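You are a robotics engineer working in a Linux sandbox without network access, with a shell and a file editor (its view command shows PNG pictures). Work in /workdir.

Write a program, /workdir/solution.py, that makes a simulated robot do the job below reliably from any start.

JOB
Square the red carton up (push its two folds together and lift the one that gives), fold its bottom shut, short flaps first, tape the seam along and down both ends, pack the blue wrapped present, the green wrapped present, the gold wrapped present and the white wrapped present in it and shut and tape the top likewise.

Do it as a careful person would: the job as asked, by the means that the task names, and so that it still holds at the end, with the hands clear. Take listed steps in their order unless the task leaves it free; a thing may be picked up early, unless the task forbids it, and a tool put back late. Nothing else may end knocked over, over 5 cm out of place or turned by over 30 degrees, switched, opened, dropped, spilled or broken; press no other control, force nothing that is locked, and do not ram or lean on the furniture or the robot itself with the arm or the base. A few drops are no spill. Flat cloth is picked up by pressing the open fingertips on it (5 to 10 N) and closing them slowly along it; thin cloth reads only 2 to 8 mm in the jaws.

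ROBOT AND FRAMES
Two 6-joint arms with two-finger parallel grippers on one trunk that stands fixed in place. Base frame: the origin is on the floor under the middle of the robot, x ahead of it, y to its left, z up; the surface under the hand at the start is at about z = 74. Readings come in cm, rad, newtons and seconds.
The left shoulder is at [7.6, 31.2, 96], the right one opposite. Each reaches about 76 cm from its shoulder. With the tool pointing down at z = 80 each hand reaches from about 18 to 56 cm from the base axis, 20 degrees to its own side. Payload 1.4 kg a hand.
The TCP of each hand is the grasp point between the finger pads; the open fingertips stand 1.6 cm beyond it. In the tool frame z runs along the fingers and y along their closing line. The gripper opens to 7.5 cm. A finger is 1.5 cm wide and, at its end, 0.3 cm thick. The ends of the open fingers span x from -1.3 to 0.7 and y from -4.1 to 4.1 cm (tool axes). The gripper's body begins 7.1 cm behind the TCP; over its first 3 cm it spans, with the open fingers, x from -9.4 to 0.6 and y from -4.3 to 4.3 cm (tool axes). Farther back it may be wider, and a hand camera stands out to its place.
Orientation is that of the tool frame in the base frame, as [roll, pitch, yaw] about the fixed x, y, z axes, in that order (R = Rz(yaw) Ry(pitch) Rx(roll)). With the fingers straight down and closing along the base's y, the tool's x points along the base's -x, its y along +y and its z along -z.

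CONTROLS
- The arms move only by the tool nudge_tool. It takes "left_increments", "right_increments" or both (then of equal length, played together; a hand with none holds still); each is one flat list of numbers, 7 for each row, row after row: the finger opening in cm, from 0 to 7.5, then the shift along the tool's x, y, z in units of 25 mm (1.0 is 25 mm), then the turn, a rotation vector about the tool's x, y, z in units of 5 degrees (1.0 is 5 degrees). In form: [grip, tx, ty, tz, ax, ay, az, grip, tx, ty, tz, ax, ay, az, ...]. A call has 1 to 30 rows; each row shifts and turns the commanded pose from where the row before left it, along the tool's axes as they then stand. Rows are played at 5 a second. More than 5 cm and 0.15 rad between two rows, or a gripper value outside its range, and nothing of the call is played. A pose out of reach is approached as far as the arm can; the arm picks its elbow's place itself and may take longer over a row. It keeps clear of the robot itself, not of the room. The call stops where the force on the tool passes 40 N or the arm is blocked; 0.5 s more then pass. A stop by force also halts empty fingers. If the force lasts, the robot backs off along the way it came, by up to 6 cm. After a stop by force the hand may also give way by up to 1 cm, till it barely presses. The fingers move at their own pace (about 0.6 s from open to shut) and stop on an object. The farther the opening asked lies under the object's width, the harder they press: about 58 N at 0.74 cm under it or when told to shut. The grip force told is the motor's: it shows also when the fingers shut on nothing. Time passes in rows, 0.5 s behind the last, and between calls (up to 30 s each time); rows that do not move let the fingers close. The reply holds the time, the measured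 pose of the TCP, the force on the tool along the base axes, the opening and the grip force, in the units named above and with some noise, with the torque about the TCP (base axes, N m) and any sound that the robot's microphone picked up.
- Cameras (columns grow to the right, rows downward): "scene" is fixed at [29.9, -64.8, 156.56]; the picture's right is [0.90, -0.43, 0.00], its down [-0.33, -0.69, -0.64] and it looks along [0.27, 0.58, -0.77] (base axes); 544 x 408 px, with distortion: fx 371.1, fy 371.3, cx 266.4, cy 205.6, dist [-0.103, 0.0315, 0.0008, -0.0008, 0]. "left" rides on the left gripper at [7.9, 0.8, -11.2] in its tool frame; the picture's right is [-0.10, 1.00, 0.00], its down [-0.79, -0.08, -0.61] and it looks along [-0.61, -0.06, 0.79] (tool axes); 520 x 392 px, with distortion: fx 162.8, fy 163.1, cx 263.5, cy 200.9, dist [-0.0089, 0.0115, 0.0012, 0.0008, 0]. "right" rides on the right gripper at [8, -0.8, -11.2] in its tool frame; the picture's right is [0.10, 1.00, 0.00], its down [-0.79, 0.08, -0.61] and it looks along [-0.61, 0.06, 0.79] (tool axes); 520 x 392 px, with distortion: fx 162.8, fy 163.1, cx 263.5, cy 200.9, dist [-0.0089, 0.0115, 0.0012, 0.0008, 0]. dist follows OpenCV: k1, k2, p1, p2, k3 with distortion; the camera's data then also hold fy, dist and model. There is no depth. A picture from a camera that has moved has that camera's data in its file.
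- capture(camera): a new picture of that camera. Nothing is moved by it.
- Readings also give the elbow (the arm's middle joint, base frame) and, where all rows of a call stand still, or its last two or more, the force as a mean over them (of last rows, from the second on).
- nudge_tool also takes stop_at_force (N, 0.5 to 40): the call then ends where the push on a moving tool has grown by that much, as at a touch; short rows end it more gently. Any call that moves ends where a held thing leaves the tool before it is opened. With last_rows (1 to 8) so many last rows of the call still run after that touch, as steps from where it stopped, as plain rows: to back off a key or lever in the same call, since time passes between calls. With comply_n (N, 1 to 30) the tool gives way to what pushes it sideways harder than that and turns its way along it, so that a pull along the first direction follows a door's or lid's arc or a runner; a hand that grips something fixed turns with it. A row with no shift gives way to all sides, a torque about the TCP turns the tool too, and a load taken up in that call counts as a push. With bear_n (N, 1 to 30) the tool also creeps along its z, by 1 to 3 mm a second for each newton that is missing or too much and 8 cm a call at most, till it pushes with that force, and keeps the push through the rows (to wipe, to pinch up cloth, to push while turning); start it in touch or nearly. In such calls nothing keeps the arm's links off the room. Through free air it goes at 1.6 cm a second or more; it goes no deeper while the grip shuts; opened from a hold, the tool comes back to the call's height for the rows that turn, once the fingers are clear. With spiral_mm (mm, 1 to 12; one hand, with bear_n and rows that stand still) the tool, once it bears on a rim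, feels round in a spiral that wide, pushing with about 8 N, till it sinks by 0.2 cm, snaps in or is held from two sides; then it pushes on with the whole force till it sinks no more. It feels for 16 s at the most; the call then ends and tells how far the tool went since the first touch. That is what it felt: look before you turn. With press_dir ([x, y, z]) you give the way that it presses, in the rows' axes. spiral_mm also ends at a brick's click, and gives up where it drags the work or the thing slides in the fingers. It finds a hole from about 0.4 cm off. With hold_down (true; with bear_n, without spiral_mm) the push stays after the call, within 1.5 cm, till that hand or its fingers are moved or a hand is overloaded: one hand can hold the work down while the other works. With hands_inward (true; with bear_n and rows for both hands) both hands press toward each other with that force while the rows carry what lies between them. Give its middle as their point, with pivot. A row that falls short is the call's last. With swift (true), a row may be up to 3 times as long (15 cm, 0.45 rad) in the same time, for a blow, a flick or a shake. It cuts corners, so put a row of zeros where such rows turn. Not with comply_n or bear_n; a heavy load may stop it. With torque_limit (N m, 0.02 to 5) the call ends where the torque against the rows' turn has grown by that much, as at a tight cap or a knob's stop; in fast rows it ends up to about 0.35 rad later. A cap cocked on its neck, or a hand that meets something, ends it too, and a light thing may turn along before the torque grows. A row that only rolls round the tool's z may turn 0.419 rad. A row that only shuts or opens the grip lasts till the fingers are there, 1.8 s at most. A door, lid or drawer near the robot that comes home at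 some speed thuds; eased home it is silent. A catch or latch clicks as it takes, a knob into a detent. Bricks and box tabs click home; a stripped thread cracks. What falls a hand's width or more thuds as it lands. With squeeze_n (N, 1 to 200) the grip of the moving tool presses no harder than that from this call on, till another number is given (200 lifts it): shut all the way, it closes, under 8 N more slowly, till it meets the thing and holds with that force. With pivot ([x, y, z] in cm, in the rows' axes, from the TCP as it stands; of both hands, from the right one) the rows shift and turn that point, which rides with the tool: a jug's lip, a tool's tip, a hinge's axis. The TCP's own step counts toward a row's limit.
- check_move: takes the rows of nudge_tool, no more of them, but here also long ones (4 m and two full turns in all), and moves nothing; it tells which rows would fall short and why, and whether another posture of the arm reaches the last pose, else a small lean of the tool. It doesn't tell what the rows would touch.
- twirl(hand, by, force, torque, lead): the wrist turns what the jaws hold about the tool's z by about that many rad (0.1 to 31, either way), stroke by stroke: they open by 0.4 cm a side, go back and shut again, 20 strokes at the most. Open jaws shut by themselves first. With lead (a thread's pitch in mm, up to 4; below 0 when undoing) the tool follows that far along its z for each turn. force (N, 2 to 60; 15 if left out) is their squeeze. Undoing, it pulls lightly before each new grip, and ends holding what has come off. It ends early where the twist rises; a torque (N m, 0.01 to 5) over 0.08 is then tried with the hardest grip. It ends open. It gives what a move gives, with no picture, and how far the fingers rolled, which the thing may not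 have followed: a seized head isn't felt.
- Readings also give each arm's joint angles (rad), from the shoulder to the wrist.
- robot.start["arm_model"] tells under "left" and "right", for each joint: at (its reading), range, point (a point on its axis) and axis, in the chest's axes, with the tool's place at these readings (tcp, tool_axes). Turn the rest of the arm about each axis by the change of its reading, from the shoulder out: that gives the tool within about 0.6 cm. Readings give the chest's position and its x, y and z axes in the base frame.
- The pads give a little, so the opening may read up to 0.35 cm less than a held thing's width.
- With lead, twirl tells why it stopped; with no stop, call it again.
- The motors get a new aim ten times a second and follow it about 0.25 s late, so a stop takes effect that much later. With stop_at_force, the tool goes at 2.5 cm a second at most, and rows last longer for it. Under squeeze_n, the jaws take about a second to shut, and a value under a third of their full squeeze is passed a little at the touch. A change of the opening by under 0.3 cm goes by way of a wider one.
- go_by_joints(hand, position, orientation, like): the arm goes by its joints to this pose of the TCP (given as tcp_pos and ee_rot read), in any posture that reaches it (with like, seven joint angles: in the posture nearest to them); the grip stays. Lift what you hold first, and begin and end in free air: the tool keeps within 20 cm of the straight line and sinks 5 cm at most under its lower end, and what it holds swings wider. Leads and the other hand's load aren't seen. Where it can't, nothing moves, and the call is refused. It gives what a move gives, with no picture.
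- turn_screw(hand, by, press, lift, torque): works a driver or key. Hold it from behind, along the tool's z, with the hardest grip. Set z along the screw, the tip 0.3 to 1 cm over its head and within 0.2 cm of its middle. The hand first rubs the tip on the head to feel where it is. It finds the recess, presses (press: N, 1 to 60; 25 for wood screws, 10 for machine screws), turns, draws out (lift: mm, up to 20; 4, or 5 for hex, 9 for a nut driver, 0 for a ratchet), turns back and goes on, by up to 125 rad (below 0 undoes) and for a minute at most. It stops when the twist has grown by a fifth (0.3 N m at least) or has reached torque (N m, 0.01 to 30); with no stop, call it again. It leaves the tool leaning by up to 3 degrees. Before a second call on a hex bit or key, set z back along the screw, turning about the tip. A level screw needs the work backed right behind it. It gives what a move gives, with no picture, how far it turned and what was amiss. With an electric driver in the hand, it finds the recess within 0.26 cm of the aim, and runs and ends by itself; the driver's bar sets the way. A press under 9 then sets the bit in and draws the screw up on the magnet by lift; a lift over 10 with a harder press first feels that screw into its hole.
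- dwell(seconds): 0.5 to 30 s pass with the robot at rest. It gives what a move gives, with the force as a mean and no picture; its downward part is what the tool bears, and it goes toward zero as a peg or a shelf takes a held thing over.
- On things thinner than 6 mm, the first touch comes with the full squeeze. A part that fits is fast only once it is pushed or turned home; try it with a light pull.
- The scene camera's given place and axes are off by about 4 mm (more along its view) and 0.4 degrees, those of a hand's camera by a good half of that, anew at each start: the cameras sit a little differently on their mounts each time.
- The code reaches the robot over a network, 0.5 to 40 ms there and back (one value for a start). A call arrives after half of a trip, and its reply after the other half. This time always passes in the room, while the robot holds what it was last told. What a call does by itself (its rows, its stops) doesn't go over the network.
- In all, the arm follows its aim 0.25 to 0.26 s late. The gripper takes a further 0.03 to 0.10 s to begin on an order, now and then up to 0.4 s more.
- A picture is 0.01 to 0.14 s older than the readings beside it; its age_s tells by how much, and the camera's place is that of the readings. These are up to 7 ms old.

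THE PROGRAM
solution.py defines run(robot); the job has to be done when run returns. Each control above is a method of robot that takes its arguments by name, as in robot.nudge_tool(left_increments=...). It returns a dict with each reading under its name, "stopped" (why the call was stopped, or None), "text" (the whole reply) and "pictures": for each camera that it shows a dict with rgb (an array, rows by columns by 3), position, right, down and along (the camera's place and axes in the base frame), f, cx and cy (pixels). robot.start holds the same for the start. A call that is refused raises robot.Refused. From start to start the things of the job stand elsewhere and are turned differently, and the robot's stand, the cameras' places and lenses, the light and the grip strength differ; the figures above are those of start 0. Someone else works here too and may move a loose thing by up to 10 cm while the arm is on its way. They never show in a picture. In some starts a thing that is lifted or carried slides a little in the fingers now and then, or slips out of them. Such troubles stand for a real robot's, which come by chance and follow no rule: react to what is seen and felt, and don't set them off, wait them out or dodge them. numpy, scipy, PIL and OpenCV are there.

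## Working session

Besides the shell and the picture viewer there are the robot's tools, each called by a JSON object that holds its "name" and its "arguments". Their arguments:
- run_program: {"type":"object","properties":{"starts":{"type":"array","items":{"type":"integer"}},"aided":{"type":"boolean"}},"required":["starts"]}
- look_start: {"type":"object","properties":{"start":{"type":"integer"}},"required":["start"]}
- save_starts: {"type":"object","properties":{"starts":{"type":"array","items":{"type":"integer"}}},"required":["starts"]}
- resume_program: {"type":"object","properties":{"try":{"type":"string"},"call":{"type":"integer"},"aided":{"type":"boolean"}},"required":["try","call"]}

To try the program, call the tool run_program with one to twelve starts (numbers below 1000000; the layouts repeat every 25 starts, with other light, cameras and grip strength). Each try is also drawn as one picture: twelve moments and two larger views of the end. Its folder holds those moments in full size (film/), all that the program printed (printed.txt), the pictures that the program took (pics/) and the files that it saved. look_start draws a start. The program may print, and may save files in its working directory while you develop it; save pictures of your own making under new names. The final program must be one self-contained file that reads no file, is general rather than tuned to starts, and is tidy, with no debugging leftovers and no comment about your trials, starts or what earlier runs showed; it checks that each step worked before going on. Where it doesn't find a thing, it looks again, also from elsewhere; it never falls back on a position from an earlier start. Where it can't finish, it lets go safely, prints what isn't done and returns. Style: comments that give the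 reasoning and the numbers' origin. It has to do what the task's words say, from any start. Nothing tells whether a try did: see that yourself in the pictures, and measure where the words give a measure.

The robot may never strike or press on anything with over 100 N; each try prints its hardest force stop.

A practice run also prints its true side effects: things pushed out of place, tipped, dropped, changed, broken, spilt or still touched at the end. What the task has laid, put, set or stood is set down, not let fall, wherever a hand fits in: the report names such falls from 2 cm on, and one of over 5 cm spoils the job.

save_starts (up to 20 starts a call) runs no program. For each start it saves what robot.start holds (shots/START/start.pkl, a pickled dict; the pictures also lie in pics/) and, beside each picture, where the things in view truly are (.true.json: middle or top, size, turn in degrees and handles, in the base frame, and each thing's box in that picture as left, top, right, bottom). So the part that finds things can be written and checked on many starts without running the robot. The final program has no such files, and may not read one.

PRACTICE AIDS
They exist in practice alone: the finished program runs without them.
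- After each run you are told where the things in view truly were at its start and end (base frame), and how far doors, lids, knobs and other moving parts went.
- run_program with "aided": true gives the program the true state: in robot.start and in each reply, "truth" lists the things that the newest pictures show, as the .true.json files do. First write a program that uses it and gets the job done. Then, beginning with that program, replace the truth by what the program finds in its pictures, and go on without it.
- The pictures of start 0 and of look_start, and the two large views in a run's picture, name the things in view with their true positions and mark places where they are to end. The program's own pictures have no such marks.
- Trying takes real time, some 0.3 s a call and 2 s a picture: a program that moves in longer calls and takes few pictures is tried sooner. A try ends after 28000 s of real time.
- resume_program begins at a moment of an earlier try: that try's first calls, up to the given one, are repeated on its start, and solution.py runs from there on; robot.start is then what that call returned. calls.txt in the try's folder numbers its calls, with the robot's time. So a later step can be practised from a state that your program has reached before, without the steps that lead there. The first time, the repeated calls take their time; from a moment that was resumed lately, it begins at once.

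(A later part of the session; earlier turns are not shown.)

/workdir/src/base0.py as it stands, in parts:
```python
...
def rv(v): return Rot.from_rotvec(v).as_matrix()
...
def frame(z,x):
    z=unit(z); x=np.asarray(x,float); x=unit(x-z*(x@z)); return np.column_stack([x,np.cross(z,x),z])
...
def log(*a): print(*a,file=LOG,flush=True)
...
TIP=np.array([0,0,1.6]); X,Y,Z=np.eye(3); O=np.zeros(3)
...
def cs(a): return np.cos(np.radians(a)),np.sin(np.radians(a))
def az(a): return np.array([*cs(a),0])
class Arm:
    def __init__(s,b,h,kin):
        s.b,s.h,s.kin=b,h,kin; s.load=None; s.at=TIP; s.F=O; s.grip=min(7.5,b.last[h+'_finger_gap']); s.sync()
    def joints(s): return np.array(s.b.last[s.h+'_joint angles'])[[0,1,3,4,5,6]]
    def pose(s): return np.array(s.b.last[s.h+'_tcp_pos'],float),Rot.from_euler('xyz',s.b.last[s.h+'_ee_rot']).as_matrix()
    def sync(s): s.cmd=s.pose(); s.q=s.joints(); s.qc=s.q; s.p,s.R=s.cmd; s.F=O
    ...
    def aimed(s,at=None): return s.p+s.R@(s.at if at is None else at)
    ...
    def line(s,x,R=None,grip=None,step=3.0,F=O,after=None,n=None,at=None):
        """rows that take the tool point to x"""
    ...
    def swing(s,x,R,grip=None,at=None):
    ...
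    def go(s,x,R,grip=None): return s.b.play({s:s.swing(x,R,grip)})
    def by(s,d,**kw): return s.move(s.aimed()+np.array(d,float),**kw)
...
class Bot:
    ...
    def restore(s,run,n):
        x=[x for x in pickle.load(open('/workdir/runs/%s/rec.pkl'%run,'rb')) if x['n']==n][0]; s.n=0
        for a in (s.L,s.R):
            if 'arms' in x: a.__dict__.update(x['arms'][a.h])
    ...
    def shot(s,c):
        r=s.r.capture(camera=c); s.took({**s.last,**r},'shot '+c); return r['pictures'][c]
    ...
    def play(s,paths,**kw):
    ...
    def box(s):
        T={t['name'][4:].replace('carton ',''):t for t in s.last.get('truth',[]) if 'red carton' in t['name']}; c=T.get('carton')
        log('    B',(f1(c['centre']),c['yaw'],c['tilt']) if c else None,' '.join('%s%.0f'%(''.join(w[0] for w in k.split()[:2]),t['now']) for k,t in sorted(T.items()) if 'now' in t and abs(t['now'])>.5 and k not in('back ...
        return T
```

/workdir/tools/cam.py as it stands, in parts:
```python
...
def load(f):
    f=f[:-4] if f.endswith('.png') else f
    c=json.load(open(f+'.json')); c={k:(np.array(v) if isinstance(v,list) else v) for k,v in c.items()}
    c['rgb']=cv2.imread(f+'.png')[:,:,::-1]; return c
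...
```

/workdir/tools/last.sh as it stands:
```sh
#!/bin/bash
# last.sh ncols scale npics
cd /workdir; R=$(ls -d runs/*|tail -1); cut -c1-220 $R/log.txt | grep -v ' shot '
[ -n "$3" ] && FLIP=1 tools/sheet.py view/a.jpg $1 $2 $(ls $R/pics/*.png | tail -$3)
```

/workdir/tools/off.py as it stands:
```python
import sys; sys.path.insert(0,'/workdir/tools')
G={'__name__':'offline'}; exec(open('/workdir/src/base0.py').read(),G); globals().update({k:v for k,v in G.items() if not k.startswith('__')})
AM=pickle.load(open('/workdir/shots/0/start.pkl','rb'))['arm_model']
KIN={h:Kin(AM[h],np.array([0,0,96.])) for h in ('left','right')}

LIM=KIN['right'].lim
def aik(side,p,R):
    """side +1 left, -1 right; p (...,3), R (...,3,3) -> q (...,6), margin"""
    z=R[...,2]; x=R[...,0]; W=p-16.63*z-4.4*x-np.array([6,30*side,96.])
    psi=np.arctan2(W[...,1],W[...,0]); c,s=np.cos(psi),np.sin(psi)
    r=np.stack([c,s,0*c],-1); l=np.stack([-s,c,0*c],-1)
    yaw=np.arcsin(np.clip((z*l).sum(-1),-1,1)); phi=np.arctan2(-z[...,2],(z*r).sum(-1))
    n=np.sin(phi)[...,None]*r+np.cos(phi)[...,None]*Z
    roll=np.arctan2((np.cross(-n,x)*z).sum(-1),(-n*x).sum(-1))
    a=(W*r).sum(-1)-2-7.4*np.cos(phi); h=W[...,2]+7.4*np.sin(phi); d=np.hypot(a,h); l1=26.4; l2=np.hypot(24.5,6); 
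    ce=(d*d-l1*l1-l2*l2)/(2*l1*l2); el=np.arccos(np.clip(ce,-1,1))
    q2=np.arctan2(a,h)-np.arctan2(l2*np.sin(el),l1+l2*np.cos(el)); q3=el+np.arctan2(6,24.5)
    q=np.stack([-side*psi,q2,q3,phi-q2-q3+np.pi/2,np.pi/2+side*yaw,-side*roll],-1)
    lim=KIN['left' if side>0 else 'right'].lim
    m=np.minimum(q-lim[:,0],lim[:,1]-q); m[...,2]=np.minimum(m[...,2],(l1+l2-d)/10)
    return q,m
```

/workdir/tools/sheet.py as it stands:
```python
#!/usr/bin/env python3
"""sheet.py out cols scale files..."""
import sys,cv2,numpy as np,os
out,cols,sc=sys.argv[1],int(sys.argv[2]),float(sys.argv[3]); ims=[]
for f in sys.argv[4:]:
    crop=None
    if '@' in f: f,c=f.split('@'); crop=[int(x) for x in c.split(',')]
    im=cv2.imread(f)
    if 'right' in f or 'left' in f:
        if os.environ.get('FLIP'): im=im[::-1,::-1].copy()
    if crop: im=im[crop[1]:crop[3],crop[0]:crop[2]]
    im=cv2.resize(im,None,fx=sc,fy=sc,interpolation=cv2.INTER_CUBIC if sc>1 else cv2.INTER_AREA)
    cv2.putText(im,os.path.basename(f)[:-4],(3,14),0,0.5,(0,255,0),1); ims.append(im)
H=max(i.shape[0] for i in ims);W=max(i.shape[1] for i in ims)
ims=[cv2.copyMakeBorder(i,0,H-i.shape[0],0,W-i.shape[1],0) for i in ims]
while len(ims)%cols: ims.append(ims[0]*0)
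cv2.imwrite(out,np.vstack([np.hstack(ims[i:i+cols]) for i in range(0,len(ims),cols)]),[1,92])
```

View /workdir/view/a.jpg

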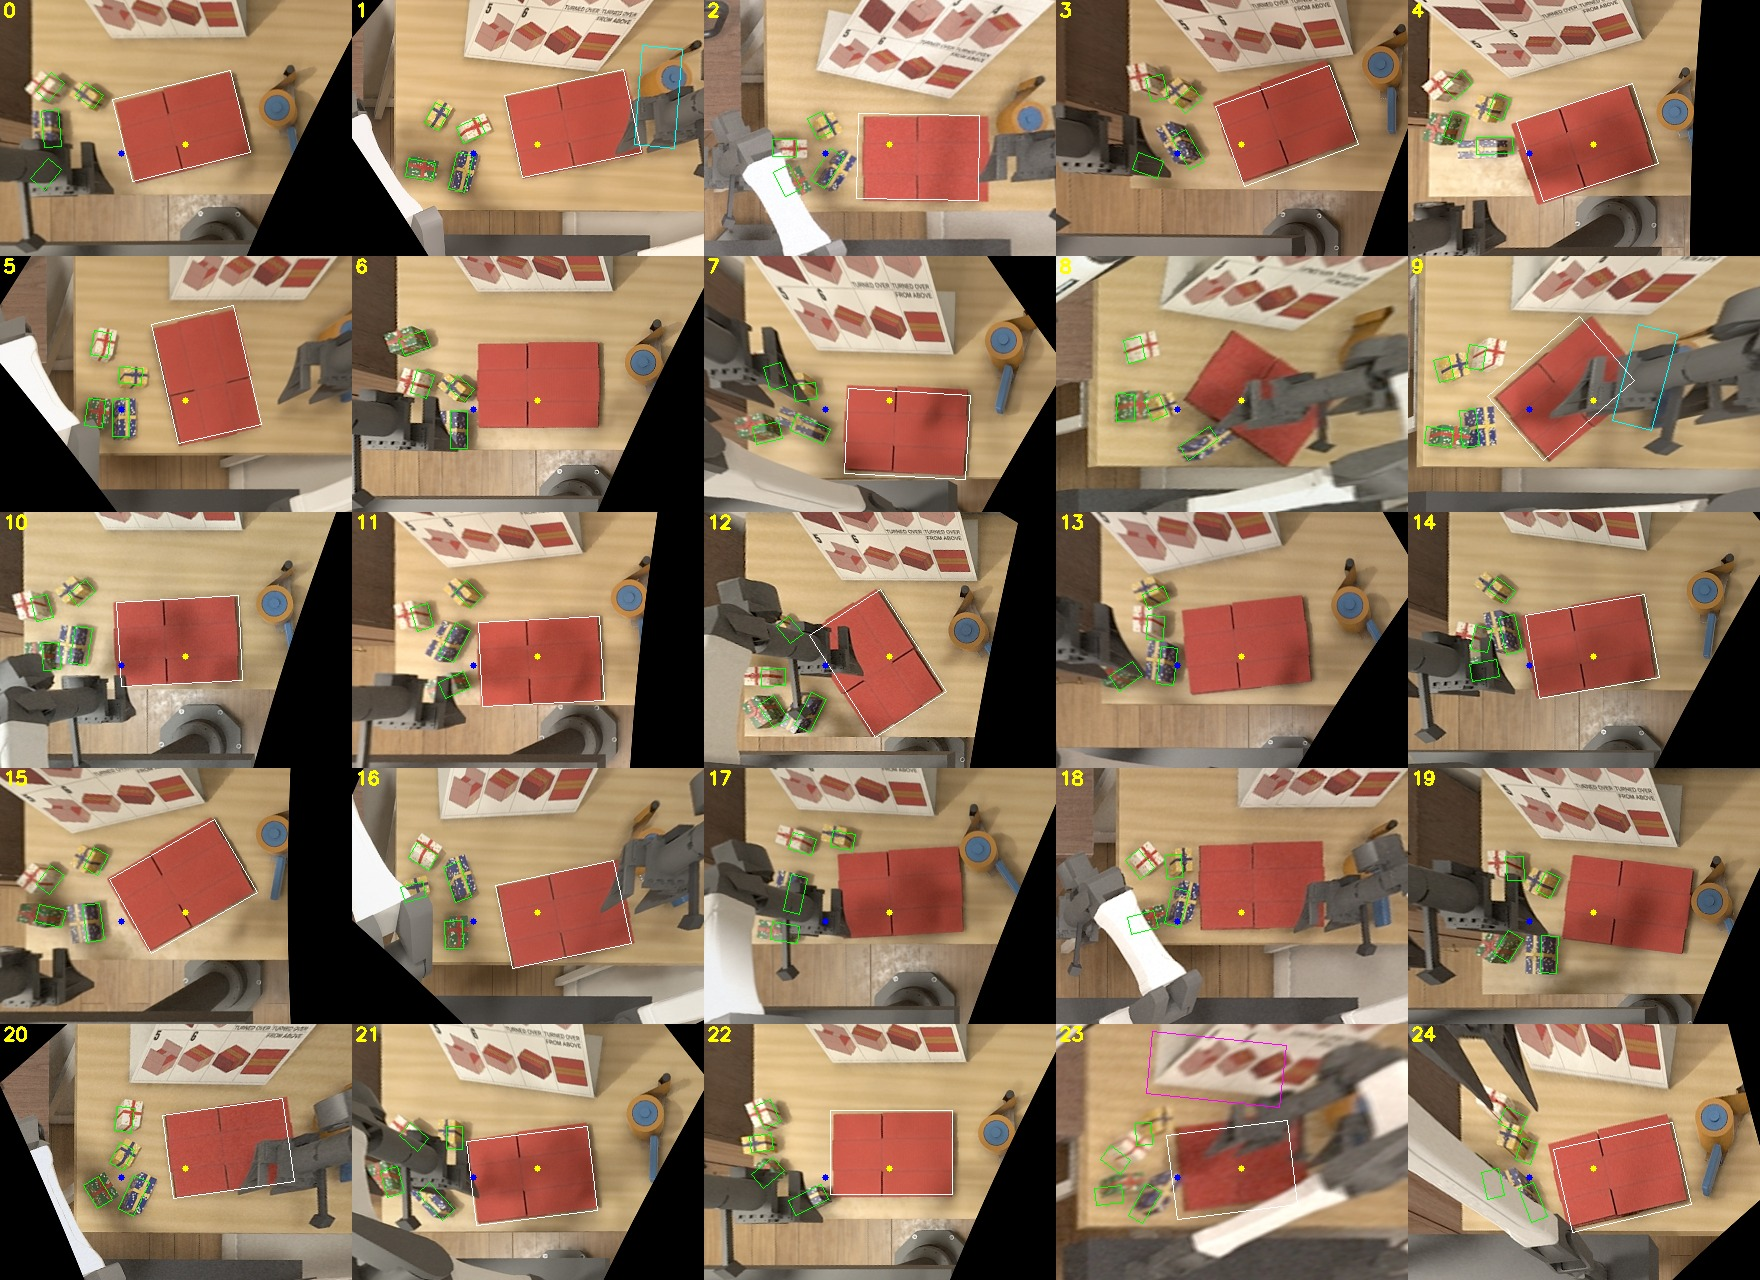

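```bash
cd /workdir; cat >> tools/off.py <<'E'
def handpts(g):
    h=g/2
    P=[(.7,s*(h+.3),1.6) for s in(1,-1)]+[(x,s*(h+2.35),z) for s in(1,-1) for x,z in((.7,-5.5),(-5,-5.5))]+[(x,s*4.3,z) for s in(1,-1) for x in(.6,-9.4) for z in(-7.1,-9.5)]+[(9.2,s*1.9,z) for s in(1,-1) for z in(-10,-12.5)]+[(-4.4+a,b,-17) for a,b in((4,0),(-4,0),(0,4),(0,-4))]
    return np.array(P)
E
cat > /tmp/reach.py <<'E'
import sys; sys.path.insert(0,'/workdir/tools')
from off import *
import itertools
def pose(side,C,rho,al):
    inw=-side*Y; c,s=cs(rho); rad=X*c-Z*s; ca,sa=cs(al); R=frame(inw*ca+rad*sa,-rad*ca+inw*sa); return C-R@TIP,R
def ev(cx,cy,hw,zs,r0,dr,als,g=6):
    w=9; low=99; inf=None
    for t in np.linspace(0,1,9):
        for side in(1,-1):
            p,R=pose(side,np.array([cx,cy+side*hw,np.interp(t,[0,.25,.75,1],zs)]),r0+dr*t,np.interp(t,[0,.5,1],als))
            q,m=aik(side,p,R); P=handpts(g)@R.T+p
            if m.min()<w: w=m.min(); inf=(side,t,m.argmin()+1)
            low=min(low,P[2:,2].min()-74)
    return w,low,inf
for cx,cy in((42,-20),(45,-12),(47,-22)):
  r=[(ev(cx,cy,11.35,[83,90,91,87.5],r0,90,(a,(a+b)/2,b)),r0,a,b) for r0 in(-30,-15,0,15,30) for a in(15,25,35,45) for b in(0,10,20,30,40)]
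  for x in sorted(r,key=lambda x:-min(x[0][0],x[0][1]/12))[:3]: print('90',cx,cy,'%.2f %.1f'%x[0][:2],x[0][2],x[1:])
for cx,cy in((42,-20),(45,-12),(47,-22)):
  for dr in (180,-180):
    r=[(ev(cx,cy,8.35,[87.5,92,92,81],r0,dr,(a,b,c)),r0,a,b,c) for r0 in np.array((-20,-10,0,10,20))-dr/2 for a in(-30,-15,0,15,30) for b in(15,30,45) for c in(-35,-25,-15,0,15,25,35)]
    for x in sorted(r,key=lambda x:-min(x[0][0],x[0][1]/12))[:3]: print(dr,cx,cy,'%.2f %.1f'%x[0][:2],x[0][2],x[1:])
E
time python3 /tmp/reach.py | sed 's/np.float64//g;s/np.int64//g'
```

```text
90 42 -20 -0.27 3.7 (1, (1.0), (6)) (0, 35, 40)
90 42 -20 -0.32 3.4 (1, (1.0), (6)) (15, 25, 40)
90 42 -20 -0.32 3.8 (1, (1.0), (6)) (15, 35, 40)
90 45 -12 -0.03 3.8 (1, (1.0), (6)) (15, 35, 40)
90 45 -12 -0.03 4.2 (1, (1.0), (6)) (15, 45, 40)
90 45 -12 -0.03 3.4 (1, (0.875), (6)) (15, 25, 40)
90 47 -22 -0.25 3.7 (1, (1.0), (6)) (0, 35, 40)
90 47 -22 -0.25 3.7 (1, (1.0), (6)) (0, 45, 40)
90 47 -22 -0.33 3.4 (-1, (1.0), (4)) (15, 25, 40)
180 42 -20 -1.76 -1.3 (-1, (0.0), (4)) ((-70.0), 30, 30, 15)
180 42 -20 -1.76 -1.3 (-1, (0.0), (4)) ((-70.0), 30, 30, 25)
180 42 -20 -1.76 -1.3 (-1, (0.0), (4)) ((-70.0), 30, 30, 35)
-180 42 -20 -1.67 -8.3 (-1, (1.0), (4)) ((110.0), 15, 30, 35)
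-180 42 -20 -1.67 -8.3 (-1, (1.0), (4)) ((110.0), 15, 45, 35)
-180 42 -20 -1.67 -8.3 (-1, (1.0), (4)) ((110.0), 30, 30, 35)
180 45 -12 -1.48 -1.3 (-1, (0.0), (4)) ((-70.0), 30, 15, 15)
180 45 -12 -1.48 -1.3 (-1, (0.0), (4)) ((-70.0), 30, 15, 25)
180 45 -12 -1.48 -1.3 (-1, (0.0), (4)) ((-70.0), 30, 15, 35)
-180 45 -12 -0.99 5.5 (-1, (0.75), (4)) ((110.0), 15, 30, -35)
-180 45 -12 -0.99 5.5 (-1, (0.75), (4)) ((110.0), 30, 30, -35)
-180 45 -12 -1.21 5.8 (-1, (0.625), (4)) ((100.0), 15, 30, -35)
180 47 -22 -1.44 -1.5 (-1, (0.125), (4)) ((-90.0), 30, 45, 15)
180 47 -22 -1.44 -1.5 (-1, (0.125), (4)) ((-90.0), 30, 45, 25)
180 47 -22 -1.44 -1.5 (-1, (0.125), (4)) ((-90.0), 30, 45, 35)
-180 47 -22 -1.34 -8.3 (-1, (0.875), (4)) ((110.0), 15, 45, 35)
-180 47 -22 -1.34 -8.3 (-1, (0.875), (4)) ((110.0), 30, 45, 35)
-180 47 -22 -1.38 -8.3 (-1, (0.875), (4)) ((110.0), 15, 30, 35)
real	0m9.619s
user	0m9.723s
sys	0m0.040s
```

```bash
cd /workdir; cat > /tmp/reach.py <<'E'
import sys; sys.path.insert(0,'/workdir/tools')
from off import *
import itertools
def pose(side,C,rho,al,yaw,sg):
    f=az(yaw); inw=-side*az(yaw+90); c,s=np.cos(np.radians(rho))[...,None],np.sin(np.radians(rho))[...,None]; rad=f*c-Z*s; ca,sa=np.cos(np.radians(al))[...,None],np.sin(np.radians(al))[...,None]
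    z=inw*ca+rad*sa; x=sg*(-rad*ca+inw*sa); R=np.stack([x,np.cross(z,x),z],-1); return C-z*1.6,R
G=np.array(list(itertools.product(range(-45,60,15),range(5,50,10),range(5,50,10))),float)
def ev(side,cx,cy,yaw,hw,zs,sg,g=6):
    w=np.full(len(G),9.); low=w*10; j=w*0
    for t in np.linspace(0,1,7):
        al=G[:,1]*(1-t)+G[:,2]*t
        p,R=pose(side,np.array([cx,cy,np.interp(t,[0,.25,.75,1],zs)])+side*hw*az(yaw+90),G[:,0]+90*t,al,yaw,sg)
        q,m=aik(side,p,R); P=np.einsum('nij,kj->nki',R,handpts(g))+p[:,None]
        j=np.where(m.min(1)<w,m.argmin(1)+1+t/10,j); w=np.minimum(w,m.min(1)); low=np.minimum(low,P[:,2:,2].min(1)-74)
    sc=np.minimum(w,low/12); sc[(sg<0)&(G[:,1:].max(1)>36)]=-9; i=sc.argmax(); return '%5.2f/%.2f low %.1f %s'%(w[i],j[i],low[i],G[i].astype(int))
for hw,zs in((11.35,[83,90,91,87.5]),(8.35,[85,92,92,85])):
 for cx,cy in((42,-20),(45,-10),(47,-22)):
  for yaw in(0,-15,-30):
    print(hw,cx,cy,yaw,' | '.join(ev(side,cx,cy,yaw,hw,zs,sg) for side in(1,-1) for sg in(1,-1)))
E
time python3 /tmp/reach.py
```

```text
11.35 42 -20 0  0.01/4.00 low 0.3 [-45   5  35] |  0.39/5.10 low 5.2 [45 25  5] | -0.02/4.10 low 3.4 [15 25 45] | -0.57/6.00 low 6.1 [30 35 25]
11.35 42 -20 -15  0.20/6.10 low 2.2 [-30   5  35] |  0.22/4.00 low 3.8 [15  5 15] |  0.24/5.00 low 3.8 [15 35 35] | -0.08/4.10 low 6.1 [30 35 35]
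11.35 42 -20 -30  0.09/3.10 low 3.2 [-15  15  45] | -0.08/4.00 low 1.8 [-15  15  15] |  0.26/4.10 low 4.0 [45 35 15] |  0.11/3.00 low 4.4 [30 15 15]
11.35 45 -10 0  0.06/6.10 low 3.7 [ 0  5 45] |  0.30/4.00 low 6.1 [30 35 25] |  0.18/4.10 low 3.8 [15 35 45] |  0.08/4.10 low 4.4 [15 25 35]
11.35 45 -10 -15  0.19/5.00 low 3.7 [ 0 15 15] |  0.07/4.10 low 4.1 [15 15 15] |  0.24/5.10 low 4.0 [45 35 15] |  0.10/4.10 low 3.5 [45 15 15]
11.35 45 -10 -30 -0.13/4.00 low 2.6 [-15  35  35] | -0.40/3.10 low 3.7 [ 0 25 35] | -0.02/6.05 low 5.6 [45 45 45] |  0.07/3.00 low 6.4 [45 35  5]
11.35 47 -22 0  0.04/6.10 low 0.3 [-45   5  35] |  0.41/5.10 low 5.5 [30 25  5] | -0.00/4.00 low 3.7 [ 0 35 45] | -0.49/6.03 low 3.7 [ 0 35 35]
11.35 47 -22 -15  0.19/6.10 low 3.5 [-15   5  45] |  0.27/5.00 low 3.7 [ 0  5 15] |  0.18/4.10 low 3.8 [15 35 45] | -0.01/4.00 low 4.7 [15 35 35]
11.35 47 -22 -30 -0.02/3.00 low -0.5 [-30  35  45] |  0.03/4.00 low -0.7 [-30  15  25] |  0.28/4.00 low 3.9 [30 35 25] |  0.21/5.00 low 4.4 [30 15 15]
8.35 42 -20 0 -0.00/6.10 low 2.3 [-45   5  35] |  0.47/5.10 low 7.1 [30 35 25] |  0.14/4.10 low 5.8 [15 35 45] | -0.24/6.02 low 6.7 [15 35 35]
8.35 42 -20 -15  0.21/6.10 low 2.3 [-45   5  35] |  0.28/4.00 low 4.8 [15 35 15] |  0.20/4.10 low 4.9 [30 25 35] |  0.09/4.10 low 7.5 [30 25 35]
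8.35 42 -20 -30  0.17/3.10 low 5.2 [-15  15  45] |  0.04/5.00 low 4.2 [-15   5  15] |  0.33/3.00 low 4.5 [45 25 25] |  0.13/3.00 low 5.5 [45 15 15]
8.35 45 -10 0  0.05/4.00 low 4.2 [-30   5  35] |  0.37/3.10 low 8.1 [30 35 35] |  0.27/4.00 low 5.2 [15 35 25] |  0.12/4.00 low 6.4 [15 25 25]
8.35 45 -10 -15  0.33/3.10 low 5.2 [15 25 25] |  0.22/5.10 low 4.8 [15 15 15] |  0.30/6.05 low 4.5 [45 35 25] |  0.25/4.10 low 5.5 [45 15 25]
8.35 45 -10 -30 -0.06/4.00 low 4.9 [-15  25  35] | -0.25/3.10 low 5.7 [ 0 15 35] | -0.15/6.07 low 7.0 [30 45 45] |  0.16/3.00 low 5.5 [45 35 15]
8.35 47 -22 0  0.01/6.10 low 2.3 [-45   5  45] |  0.43/4.00 low 5.0 [30 15 15] | -0.02/4.00 low 5.7 [ 0 35 35] | -0.25/4.10 low 6.7 [15 35 35]
8.35 47 -22 -15  0.22/6.10 low 2.3 [-45   5  35] |  0.33/5.00 low 5.1 [ 0  5 15] |  0.30/4.00 low 5.8 [15 35 35] |  0.19/4.00 low 6.4 [15 25 35]
8.35 47 -22 -30  0.06/3.10 low 1.5 [-30  35  45] |  0.05/4.00 low 1.3 [-30  15  25] |  0.32/4.10 low 4.5 [45 25 25] |  0.18/5.10 low 5.5 [45 15 15]
real	0m0.792s
user	0m0.917s
sys	0m0.040s
```

```bash
cd /workdir; python3 - <<'E'
s=open('tools/off.py').read(); i=s.index('LIM=')
body=s[i:].replace("LIM=KIN['right'].lim\n","LIM=np.array([[-2.58,3.02],[-1.54,2.06],[.03,3.05],[-1.536,1.536],[.035,3.107],[-2.06,2.06]])\nimport itertools\n").replace("    lim=KIN['left' if side>0 else 'right'].lim\n","    lim=LIM\n")
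open('tools/off.py','w').write(s[:i]); open('src/base0.py','a').write('\n'+body)
E
cat > src/turn.py <<'E'
def clamp_pose(side,C,Rb,hw,rho,al,sg):
    """Rb: frame with y = clamp axis (to the left); rho,al arrays"""
    inw=-side*Rb[:,1]; c,s=np.cos(np.radians(rho))[...,None],np.sin(np.radians(rho))[...,None]; rad=Rb[:,0]*c-Rb[:,2]*s; ca,sa=np.cos(np.radians(al))[...,None],np.sin(np.radians(al))[...,None]
    z=inw*ca+rad*sa; x=np.asarray(sg)[...,None]*(-rad*ca+inw*sa); R=np.stack([x,np.cross(z,x),z],-1); return C-inw*hw-z*1.6,R
def turn(b,C0,y0,C1,y1,hw,dr,top,gap=6,P=8,lowl=5):
    L,R=b.L,b.R; ts=np.linspace(0,1,13); C0=np.array(C0,float); C1=np.array(C1,float)
    def fr(t):
        u=np.clip((t-.15)/.7,0,1); C=C0+(C1-C0)*u; C[2]=np.interp(t,[0,.15,.5,.85,1],[C0[2],C0[2]+3,top,C1[2]+3,C1[2]])
        return C,rv(Z*np.radians(y0+(y1-y0)*u))@rv(Y*np.radians(dr*u)),u
    G=np.array(list(itertools.product(range(-45,150,8),range(5,50,8),range(5,50,8),(1,-1))),float); G=G[(G[:,3]>0)|(G[:,1:3].max(1)<36)]; par={}
    for a,side in((L,1),(R,-1)):
        w=np.full(len(G),9.)
        for t in ts:
            C,Rb,u=fr(t); p,Rt=clamp_pose(side,C,Rb,hw,G[:,0],G[:,1]*(1-u)+G[:,2]*u,G[:,3]); q,m=aik(side,p,Rt)
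            low=(np.einsum('nij,kj->nki',Rt,handpts(gap)[2:])+p[:,None])[...,2].min(1)-74
            w=np.minimum(w,np.minimum(m.min(1),(low-(lowl if side>0 else 1.5))/8+.1))
        par[a]=(side,G[w.argmax()]); log('clamp',a.h,'%.2f'%w.max(),G[w.argmax()]); a.at=TIP
    def at(a,t,out=0,F=0):
        side,g=par[a]; C,Rb,u=fr(t); p,Rt=clamp_pose(side,C,Rb,hw+out,g[0],g[1]*(1-u)+g[2]*u,g[3]); return p+Rt@TIP,Rt,-side*Rb[:,1]*F
    def seg(lst,step):
        paths={}
        for a in(L,R):
            path=None
            for k in lst: x,Rt,F=at(a,*k); path=a.line(x,Rt,gap,F=F,after=path,n=step)
            paths[a]=path
        return b.play(paths)
    b.play({a:a.swing(at(a,0,4)[0]+8*Z,at(a,0)[1],gap) for a in(L,R)})
    seg([(0,3)],5); seg([(0,.5,0)],5); seg([(0,.3,2)],6); seg([(0,.3,P)],4); b.box()
    seg([(t,.3,P) for t in ts[1:7]],3); b.shot('scene'); b.box(); seg([(t,.3,P) for t in ts[7:-1]],3); b.box(); seg([(1,.3,P)],8); b.box()
    seg([(1,.3,0)],4); seg([(1,3)],4); b.box()
E
cat > src/e1.py <<'E'
def run(robot):
    b=Bot(robot); b.restore('017_start21',33); L,R=b.L,b.R
    R.by(8*Z-6*Y)
    turn(b,[40.2,-8.4,84],0,[46,-17,87.15],-12,11.35,90,93)
    b.shot('scene'); b.box()
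E
cat src/base0.py src/turn.py src/e1.py > solution.py
```

```text
(no output)
```

{"name": "resume_program", "arguments": {"try": "017_start21", "call": 33, "aided": true}}

```text
start 21: the program crashed; ended at 52 s after 0 calls; force stops 0; side effects: none; picture: runs/018_start21/film.png
truly, at the start (base frame, cm): red carton middle [41.6, -10.3, 74.2], turned -83.0 degrees; wrapped present middle [34.5, 11.7, 75.9], turned 43.0 degrees; red carton inside top [37.2, -10.9, 82.3], turned -83.0 degrees; wrapped present middle [40.6, 25.3, 76.0], turned 15.0 degrees; wrapped present middle [54.5, 6.0, 75.7], turned -2.0 degrees; wrapped present middle [54.7, 18.6, 76.0], turned 50.0 degrees; red carton left bottom flap middle [32.5, -8.4, 74.8], turned to 0.0 degrees (shut 90.0, open 0.0); red carton front bottom flap middle [32.5, -11.5, 74.2], turned to 0.0 degrees (shut 90.0, open 0.0); red carton left wall middle [41.2, -7.3, 74.8], turned to 2.0 degrees (shut 90.0, open 0.0); red carton back bottom flap middle [34.5, -27.3, 75.1], turned to 0.0 degrees (shut 90.0, open 0.0); red carton back wall middle [43.6, -26.2, 75.1], turned to 178.0 degrees (shut 90.0, open 0.0); red carton left top flap middle [49.9, -6.3, 74.8], turned to 0.0 degrees (shut 90.0, open 0.0); red carton front top flap middle [50.6, -9.2, 74.2], turned to 0.0 degrees (shut 90.0, open 0.0); red carton back top flap middle [52.6, -25.1, 75.1], turned to 0.0 degrees (shut 90.0, open 0.0)
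truly, at the end (base frame, cm): red carton middle [40.2, -7.8, 74.2], turned -90.0 degrees; wrapped present middle [34.8, 13.7, 75.9], turned 39.0 degrees; red carton inside top [35.7, -7.8, 82.3], turned -90.0 degrees; wrapped present middle [40.6, 25.3, 76.0], turned 15.0 degrees; wrapped present middle [55.2, 9.7, 75.7], turned -16.0 degrees; wrapped present middle [54.7, 18.6, 76.0], turned 50.0 degrees; red carton left wall middle [40.1, 2.9, 82.4], turned to 86.0 degrees (shut 90.0, open 0.0); red carton left bottom flap middle [31.4, 2.7, 82.4], turned to 1.3 degrees (shut 90.0, open 0.0); red carton left top flap middle [48.8, 2.8, 82.4], turned to 1.3 degrees (shut 90.0, open 0.0); red carton right wall middle [40.3, -19.5, 82.3], turned to 86.0 degrees (shut 90.0, open 0.0); red carton right top flap middle [49.0, -19.4, 82.3], turned to -0.0 degrees (shut 90.0, open 0.0); red carton right bottom flap middle [31.5, -19.6, 82.3], turned to -0.0 degrees (shut 90.0, open 0.0); red carton back wall middle [40.2, -8.9, 90.5], turned to 94.0 degrees (shut 90.0, open 0.0); red carton back bottom flap middle [31.1, -8.9, 90.5], turned to -0.1 degrees (shut 90.0, open 0.0); red carton back top flap middle [49.3, -8.8, 90.5], turned to -0.4 degrees (shut 90.0, open 0.0); red carton front bottom flap middle [31.0, -7.8, 74.2], turned to 1.0 degrees (shut 90.0, open 0.0)
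truly, parts that move: red carton left bottom flap turns from 90 (shut) to 0 (open) degrees: 0 at the start, 0 to 2.4 on the way, 1.3 at the end; red carton front bottom flap turns from 90 (shut) to 0 (open) degrees: 0 at the start, 0 to 1.1 on the way, 1 at the end; red carton left wall turns from 90 (shut) to 0 (open) degrees: 2 at the start, 2 to 135 on the way, 86 at the end; red carton back bottom flap turns from 90 (shut) to 0 (open) degrees: 0 at the start, -0.1 to 0 on the way, -0.1 at the end; red carton back wall turns from 90 (shut) to 0 (open) degrees: 178 at the start, 45 to 178 on the way, 94 at the end; red carton left top flap turns from 90 (shut) to 0 (open) degrees: 0 at the start, 0 to 2.8 on the way, 1.3 at the end; red carton front top flap turns from 90 (shut) to 0 (open) degrees: 0 at the start, 0 to 0.3 on the way, 0.2 at the end; red carton back top flap turns from 90 (shut) to 0 (open) degrees: 0 at the start, -0.4 to 0 on the way, -0.4 at the end
Traceback (most recent call last):
  File "solution.py", line 195, in run
    R.by(8*Z-6*Y)
    ~~~~^^^^^^^^^
  File "solution.py", line 99, in by
    def by(s,d,**kw): return s.move(s.aimed()+np.array(d,float),**kw)
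                             ~~~~~~^^^^^^^^^^^^^^^^^^^^^^^^^^^^^^^^^^
  File "solution.py", line 97, in move
    def move(s,x,R=None,grip=None,step=3.0,F=O,**kw): return s.b.play({s:s.line(x,R,grip,step,F)},**kw)
                                                             ~~~~~~~~^^^^^^^^^^^^^^^^^^^^^^^^^^^^^^^^^^
  File "solution.py", line 124, in play
    args={a.h+'_increments':a.rows((v+[v[-1]]*(n-len(v)))[k:k+30]) for a,v in paths.items()}
                            ~~~~~~^^^^^^^^^^^^^^^^^^^^^^^^^^^^^^^^
  File "solution.py", line 92, in rows
    if e>0.4: raise RuntimeError('IK short %s %s %s %.1f'%(s.h,p,s.q,e))
              ^^^^^^^^^^^^^^^^^^^^^^^^^^^^^^^^^^^^^^^^^^^^^^^^^^^^^^^^^^
RuntimeError: IK short right [ 41.08 -34.37  97.93] [-0.37  0.67  1.08  1.54  0.91 -0.54] 3.4
```

```bash
cd /workdir; tools/last.sh 2 1 2 | cut -c1-150; cat $(ls -d runs/*|tail -1)/printed.txt | tail -2
```

```text
              ^^^^^^^^^^^^^^^^^^^^^^^^^^^^^^^^^^^^^^^^^^^^^^^^^^^^^^^^^^
RuntimeError: IK short right [ 41.08 -34.37  97.93] [-0.37  0.67  1.08  1.54  0.91 -0.54] 3.4
```

View /workdir/view/a.jpg

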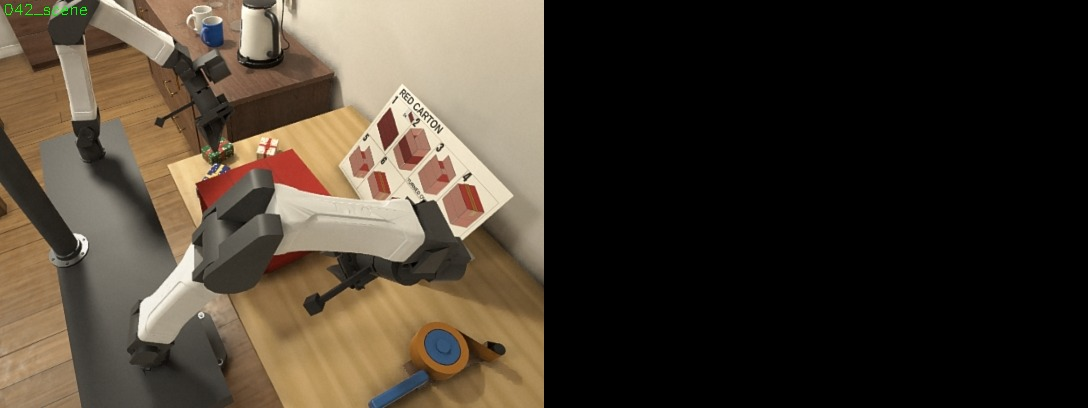

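```bash
cd /workdir; cat > tools/dry.py <<'E'
#!/usr/bin/env python3
"""dry.py run call : plays solution.py on ideal arms, with the world frozen"""
import sys,os,pickle,numpy as np,runpy
sys.path.insert(0,'/workdir/tools'); from off import KIN,Rot,aik,AM
run,n=sys.argv[1],int(sys.argv[2]); os.makedirs('/tmp/dry',exist_ok=True); os.chdir('/tmp/dry')
rec=pickle.load(open('/workdir/runs/%s/rec.pkl'%run,'rb')); x=[x for x in rec if x['n']==n][0]
tr={}
for y in rec:
    if y['n']<=n: tr.update({t['name']+str(t.get('size')):t for t in y.get('truth',[])})
class Fake:
    Refused=RuntimeError
    def __init__(s):
        s.start={k:v for k,v in x.items() if k not in('arms','what','n')}; s.start['truth']=list(tr.values()); s.r=dict(s.start,text='',stopped=None); s.cmd={h:x['arms'][h]['cmd'] for h in KIN}; s.t=0
    def capture(s,camera): return dict(s.r,pictures={camera:{}})
    def dwell(s,seconds): return s.r
    def nudge_tool(s,**k):
        s.r=dict(s.r)
        for h in KIN:
            if h+'_increments' not in k: continue
            p,R=s.cmd[h]
            for row in np.reshape(k[h+'_increments'],(-1,7)): p=p+R@row[1:4]*2.5; R=R@Rot.from_rotvec(row[4:]*np.radians(5)).as_matrix()
            s.cmd[h]=(p,R); q=aik(1 if h=='left' else -1,p,R)[0]
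            s.r.update({h+'_tcp_pos':p,h+'_ee_rot':Rot.from_matrix(R).as_euler('xyz'),h+'_joint angles':np.insert(q,2,0),h+'_finger_gap':row[0]})
        return s.r
try: runpy.run_path('/workdir/solution.py')['run'](Fake()); print('dry ok')
except Exception as e:
    import traceback; print(''.join('  line %d %s\n'%(f.lineno,f.line[:140]) for f in traceback.extract_tb(e.__traceback__) if f.filename.endswith('solution.py') and f.name not in('play','rows','move','by','go')),repr(e)); sys.exit(1)
E
chmod +x tools/dry.py; sed -i 's/R.by(8\*Z-6\*Y)/R.by(-6*Y)/' src/e1.py; cat src/base0.py src/turn.py src/e1.py > solution.py; tools/dry.py 017_start21 33; grep clamp /tmp/dry/log.txt
```

```text
  line 195 R.by(-6*Y)
 RuntimeError('IK short right [ 41.08 -35.87  95.93] [-0.4   0.7   1.11  1.54  0.91 -0.58] 2.2')
```

```bash
cd /workdir; sed -i 's/R.by(-6\*Y)/pass/' src/e1.py; cat src/base0.py src/turn.py src/e1.py > solution.py; tools/dry.py 017_start21 33; grep clamp /tmp/dry/log.txt
```

```text
dry ok
clamp left 0.10 [35. 21.  5. -1.]
clamp right 0.15 [19. 29. 45.  1.]
```

{"name": "resume_program", "arguments": {"try": "017_start21", "call": 33, "aided": true}}

```text
start 21: the program ran to its end; ended at 76 s after 12 calls; force stops 0; side effects: none; picture: runs/019_start21/film.png
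truly, at the start (base frame, cm): red carton middle [41.6, -10.3, 74.2], turned -83.0 degrees; wrapped present middle [34.5, 11.7, 75.9], turned 43.0 degrees; red carton inside top [37.2, -10.9, 82.3], turned -83.0 degrees; wrapped present middle [40.6, 25.3, 76.0], turned 15.0 degrees; wrapped present middle [54.5, 6.0, 75.7], turned -2.0 degrees; wrapped present middle [54.7, 18.6, 76.0], turned 50.0 degrees; red carton left bottom flap middle [32.5, -8.4, 74.8], turned to 0.0 degrees (shut 90.0, open 0.0); red carton front bottom flap middle [32.5, -11.5, 74.2], turned to 0.0 degrees (shut 90.0, open 0.0); red carton left wall middle [41.2, -7.3, 74.8], turned to 2.0 degrees (shut 90.0, open 0.0); red carton back bottom flap middle [34.5, -27.3, 75.1], turned to 0.0 degrees (shut 90.0, open 0.0); red carton back wall middle [43.6, -26.2, 75.1], turned to 178.0 degrees (shut 90.0, open 0.0); red carton left top flap middle [49.9, -6.3, 74.8], turned to 0.0 degrees (shut 90.0, open 0.0); red carton front top flap middle [50.6, -9.2, 74.2], turned to 0.0 degrees (shut 90.0, open 0.0); red carton back top flap middle [52.6, -25.1, 75.1], turned to 0.0 degrees (shut 90.0, open 0.0)
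truly, at the end (base frame, cm): red carton middle [35.9, -14.8, 87.1], turned -100.0 degrees; wrapped present middle [34.8, 13.7, 75.9], turned 39.0 degrees; red carton inside top [44.0, -16.3, 91.6], turned -100.0 degrees; wrapped present middle [40.6, 25.3, 76.0], turned 15.0 degrees; wrapped present middle [55.2, 9.7, 75.7], turned -16.0 degrees; wrapped present middle [54.7, 18.6, 76.0], turned 50.0 degrees; red carton left wall middle [45.9, -5.7, 87.1], turned to 86.9 degrees (shut 90.0, open 0.0); red carton right wall middle [41.9, -27.7, 87.1], turned to 86.9 degrees (shut 90.0, open 0.0); red carton right bottom flap middle [41.9, -27.7, 95.9], turned to -0.0 degrees (shut 90.0, open 0.0); red carton left top flap middle [45.9, -5.8, 78.4], turned to 1.2 degrees (shut 90.0, open 0.0); red carton left bottom flap middle [45.9, -5.8, 95.9], turned to 1.3 degrees (shut 90.0, open 0.0); red carton right top flap middle [41.9, -27.7, 78.4], turned to -0.0 degrees (shut 90.0, open 0.0); red carton back wall middle [51.8, -18.6, 87.1], turned to 93.1 degrees (shut 90.0, open 0.0); red carton back bottom flap middle [51.9, -18.6, 96.3], turned to -0.1 degrees (shut 90.0, open 0.0); red carton back top flap middle [51.9, -18.6, 78.0], turned to -0.3 degrees (shut 90.0, open 0.0); red carton front top flap middle [36.0, -14.8, 78.0], turned to 1.5 degrees (shut 90.0, open 0.0)
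truly, parts that move: red carton left bottom flap turns from 90 (shut) to 0 (open) degrees: 0 at the start, 0 to 1.3 on the way, 1.3 at the end; red carton front bottom flap turns from 90 (shut) to 0 (open) degrees: 0 at the start, 0 to 1 on the way, 1 at the end; red carton left wall turns from 90 (shut) to 0 (open) degrees: 2 at the start, 2 to 88.4 on the way, 86.9 at the end; red carton back bottom flap turns from 90 (shut) to 0 (open) degrees: 0 at the start, -0.1 to 0 on the way, -0.1 at the end; red carton back wall turns from 90 (shut) to 0 (open) degrees: 178 at the start, 91.6 to 178 on the way, 93.1 at the end; red carton left top flap turns from 90 (shut) to 0 (open) degrees: 0 at the start, 0 to 1.3 on the way, 1.2 at the end; red carton front top flap turns from 90 (shut) to 0 (open) degrees: 0 at the start, 0 to 1.5 on the way, 1.5 at the end; red carton back top flap turns from 90 (shut) to 0 (open) degrees: 0 at the start, -0.4 to 0 on the way, -0.3 at the end
```

```bash
cd /workdir; tools/last.sh 2 1 2 | cut -c1-150; cat $(ls -d runs/*|tail -1)/printed.txt | tail -2
```

```text
clamp left 0.10 [35. 21.  5. -1.]
clamp right 0.15 [19. 29. 45.  1.]
1 l 40.4,7.0,91.9 e 0.2,0.1,-0.1 0,1,0 F -0.4,0.4,0.6 g6.0
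1 r 40.4,-23.6,91.6 e 0.2,0.2,-0.4 -1,0,-0 F -3.6,-2.5,-0.5 g6.0
2 l 40.0,6.1,84.2 e -0.2,0.2,0.2 0,0,-0 F 2.2,-2.9,-0.7 g6.0
2 r 40.1,-22.7,84.1 e -0.1,0.1,0.1 -0,-0,0 F -1.4,-0.6,-1.0 g6.0
3 l 40.1,3.4,84.0 e -0.1,-0.1,-0.0 0,0,-0 F 0.0,0.1,0.2 g6.0
3 r 40.2,-20.2,84.1 e 0.0,0.1,0.1 -0,-0,0 F -1.4,-1.2,-1.3 g6.0
4 l 40.0,3.1,84.0 e -0.2,-0.1,0.0 -0,0,-0 F 0.3,-2.1,-0.4 g6.0
4 r 40.1,-20.0,84.0 e -0.1,0.0,-0.0 0,0,0 F 0.6,2.1,0.2 g6.0
5 l 39.6,2.8,84.1 e -0.6,-0.4,0.1 -0,-0,-2 F 0.9,-7.6,-0.5 g6.0
5 r 40.0,-19.7,84.1 e -0.2,0.3,0.1 1,-0,1 F -1.3,5.9,-1.6 g6.0
    B None fb1 lb1 lt1 lw88 rw88
6 l 43.8,-1.4,93.1 e -0.5,-0.3,0.1 -0,0,-1 F -0.7,-6.5,-0.1 g6.0
6 r 41.5,-24.0,92.7 e -0.3,0.3,-0.3 0,0,1 F 0.4,6.2,0.5 g6.0
    B ('35.8,-11.9,85.5', -95.0, 45) fb1 lb1 lt1 lw88 rw88
8 l 47.9,-5.8,88.8 e -0.5,-0.2,-0.0 -0,-0,-1 F -1.2,-7.1,-0.1 g6.0
8 r 43.7,-28.0,88.9 e 0.1,0.4,0.0 0,-1,1 F 1.1,6.4,0.6 g6.0
    B ('35.9,-14.8,88.0', -100.0, 88) fb1 lb1 lt1 lw87 rw87
9 l 47.9,-5.8,87.5 e -0.6,-0.2,0.4 -1,0,-2 F -0.4,-7.5,-0.0 g6.0
9 r 43.8,-28.0,87.9 e 0.2,0.4,0.7 1,-1,1 F 1.5,7.3,-0.8 g6.0
    B ('35.9,-14.8,87.1', -100.0, 90) fb1 lb1 lt1 lw87 rw87
10 l 48.0,-5.6,87.2 e -0.4,0.0,0.0 -1,0,-1 F 0.5,0.0,-0.9 g6.0
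10 r 43.5,-28.3,87.3 e -0.1,0.1,0.1 0,-0,-0 F -0.1,-0.2,-0.2 g6.0
11 l 48.9,-3.1,87.1 e -0.1,-0.1,-0.1 0,-0,-0 F 1.5,-0.8,1.4 g6.0
11 r 43.0,-30.9,87.2 e -0.0,0.1,0.0 0,-0,-0 F -0.4,-0.4,0.0 g6.0
    B ('35.9,-14.8,87.1', -100.0, 90) ft2 lb1 lt1 lw87 rw87
    B ('35.9,-14.8,87.1', -100.0, 90) ft2 lb1 lt1 lw87 rw87
```

View /workdir/view/a.jpg

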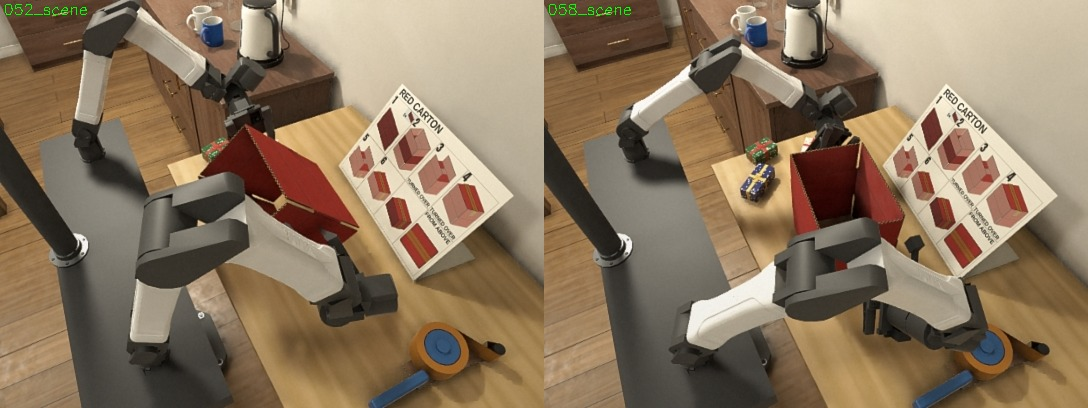

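```bash
cd /workdir; tail -2 runs/019_start21/calls.txt; cat > src/flaps.py <<'E'
def ori(a,el,r):
    a,el,r=[np.radians(np.asarray(v,float))[...,None] for v in np.broadcast_arrays(a,el,r)]
    f=X*np.cos(a)+Y*np.sin(a); z=f*np.cos(el)-Z*np.sin(el); x=-f*np.sin(el)-Z*np.cos(el); y=np.cross(z,x)
    x=x*np.cos(r)+y*np.sin(r); return np.stack([x,np.cross(z,x),z],-1)
def grid(*a): return np.array(list(itertools.product(*a)),float)
def pick(arm,G,fn,ts,pen=0,at=TIP):
    side=1 if arm.h=='left' else -1; w=np.full(len(G),.3)
    for t in ts:
        x,R=fn(G.T,t); w=np.minimum(w,aik(side,x-R@at,R)[1].min(1))
    i=(w-pen).argmax(); log('pick',arm.h,'%.2f'%w[i],G[i]); return lambda t:fn(G[i],t)
def follow(b,fns,ts,n,grip=None,F=None):
    paths={}
    for a,fn in fns.items():
        path=None
        for t in ts: path=a.line(*fn(t),grip,after=path,n=n,F=O if F is None else F[a])
        paths[a]=path
    return b.play(paths)
def shorts(b,C,yaw,rim,over=133):
    fns={}
    for a,side in((b.L,1),(b.R,-1)):
        def fn(g,ang,side=side):
            n=az(yaw-side*90); s,c=cs(ang)[::-1]; u=np.clip(ang/over,0,1); r=5.5-u
            x=C+(rim-.35)*Z-11*n+r*(s*n+c*Z)+.7*(s*Z-c*n)+1.5*az(yaw)
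            return x,ori(yaw-side*(90-g[0]*(1-u)-g[1]*u),g[2]*(1-u)+g[3]*u,0)
        G=grid(range(0,45,8),range(0,35,8),range(0,40,10),(52,60,68)); a.at=TIP
        fns[a]=pick(a,G,fn,(-30,0,45,90,over),pen=G[:,0]*.002+G[:,1]*.004)
    b.play({a:a.line(*f(-30),0,step=2) for a,f in fns.items()})
    for ts in((-15,0,15,30,45),(60,75,90)): follow(b,fns,ts,3); b.box()
    follow(b,fns,(75,60,45,30),2); b.box()
    follow(b,fns,(60,90,105,120,over),3); b.box(); b.shot('scene')
    follow(b,fns,(110,90,70,50),2); b.box()
    b.play({a:a.line(a.aimed()+side*8*az(yaw+90)+2*Z) for a,side in((b.L,1),(b.R,-1))}); b.box()
def swivel(b,a,C0,y0,C1,y1,rim):
    """pinch the long flap that lies toward -az(y0)"""
    def fn(g,t):
        u=np.clip(t,0,1); y=y0+(y1-y0)*u; n=az(y); d=az(y+90); C=C0+(C1-C0)*u
        ti,bend=[np.radians(np.asarray(v))[...,None] for v in (g[1],g[2]*(1-u)+g[3]*u)]
        up=Z*np.cos(bend)-n*np.sin(bend); yy=(n*np.cos(bend)+Z*np.sin(bend))*np.asarray(g[4])[...,None]; z=-up*np.cos(ti)+d*np.sin(ti)
        x=C+rim*Z-8.17*n+np.asarray(g[0])[...,None]*d+up*(5.7+4*abs(t-u))
        return x,np.stack([np.cross(yy,z),yy,z],-1)
    G=grid((-6,-3,0,3,6),range(-50,51,10),(0,8,16,24),(0,8,16),(1,-1)); a.at=TIP
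    f=pick(a,G,fn,(-1,0,.25,.5,.75,1,2),pen=abs(G[:,0])*.005+(G[:,2]+G[:,3])*.004)
    a.go(*f(-1),5); follow(b,{a:f},[0],5); follow(b,{a:f},[0],5,grip=0); b.box()
    follow(b,{a:f},np.linspace(0,1,11)[1:],3); b.box(); follow(b,{a:f},[1],4,grip=4); follow(b,{a:f},[2],3); b.box()
E
cat > src/e1.py <<'E'
def run(robot):
    b=Bot(robot); b.restore('019_start21',12); L,R=b.L,b.R; QUIET[0]=True
    C=np.array([43.9,-16.7,0]); rim=92.2
    b.play({a:a.line(a.aimed()+s*2*Y+3*Z) for a,s in((L,1),(R,-1))})
    shorts(b,C,-10,rim); b.shot('scene'); T=b.box()
    L.go([38,8,100],ori(-45,40,0))
    swivel(b,R,C,-10,np.array([44,-19,0]),80,rim); b.shot('scene'); b.box()
E
cat src/base0.py src/turn.py src/flaps.py src/e1.py > solution.py; tools/dry.py 019_start21 12; grep pick /tmp/dry/log.txt
```

```text
44 75.8 s nudge_tool
45 75.8 s capture
  line 240 b.play({a:a.line(a.aimed()+s*2*Y+3*Z) for a,s in((L,1),(R,-1))})
 RuntimeError('IK short right [ 43.14 -34.22  91.22] [-0.48  0.83  1.3   1.54  0.9   1.24] 0.6')
```

```bash
cd /workdir; python3 - <<'E'
import pickle
r=pickle.load(open('runs/019_start21/rec.pkl','rb'))
for x in r: x['n']+=33
pickle.dump(r,open('runs/019_start21/rec.pkl','wb'))
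E
sed -i "s/if x\['n'\]==n\]\[0\]; s.n=0/if x['n']==n][0]; s.n=n/" src/base0.py
sed -i "/a.aimed()+s\*2\*Y/d; s/'019_start21',12/'019_start21',45/" src/e1.py; sed -i 's/a:a.line(\*f(-30),0,step=2)/a:a.swing(*f(-35),0)/; s/(-30,0,45,90,over)/(-35,0,45,90,over)/' src/flaps.py
cat > tools/mk.sh <<'E'
cd /workdir; cat src/base0.py src/turn.py src/flaps.py src/e1.py > solution.py; tools/dry.py $1 $2; grep -E 'pick|clamp' /tmp/dry/log.txt
E
sh tools/mk.sh 019_start21 45
```

```text
  line 242 swivel(b,R,C,-10,np.array([44,-19,0]),80,rim); b.shot('scene'); b.box()
  line 235 a.go(*f(-1),5); follow(b,{a:f},[0],5); follow(b,{a:f},[0],5,grip=0); b.box()
  line 81 if e>0.4: raise RuntimeError('cannot reach %s %s %s %.1f'%(s.h,p,q,e))
 RuntimeError('cannot reach right [ 36.38 -12.33 103.5 ] [0.42 0.23 1.35 1.54 1.57 2.06] 2.3')
pick left 0.30 [ 0. 16. 20. 52.]
pick right 0.30 [16.  0. 20. 52.]
pick right -0.12 [3. 0. 0. 0. 1.]
```

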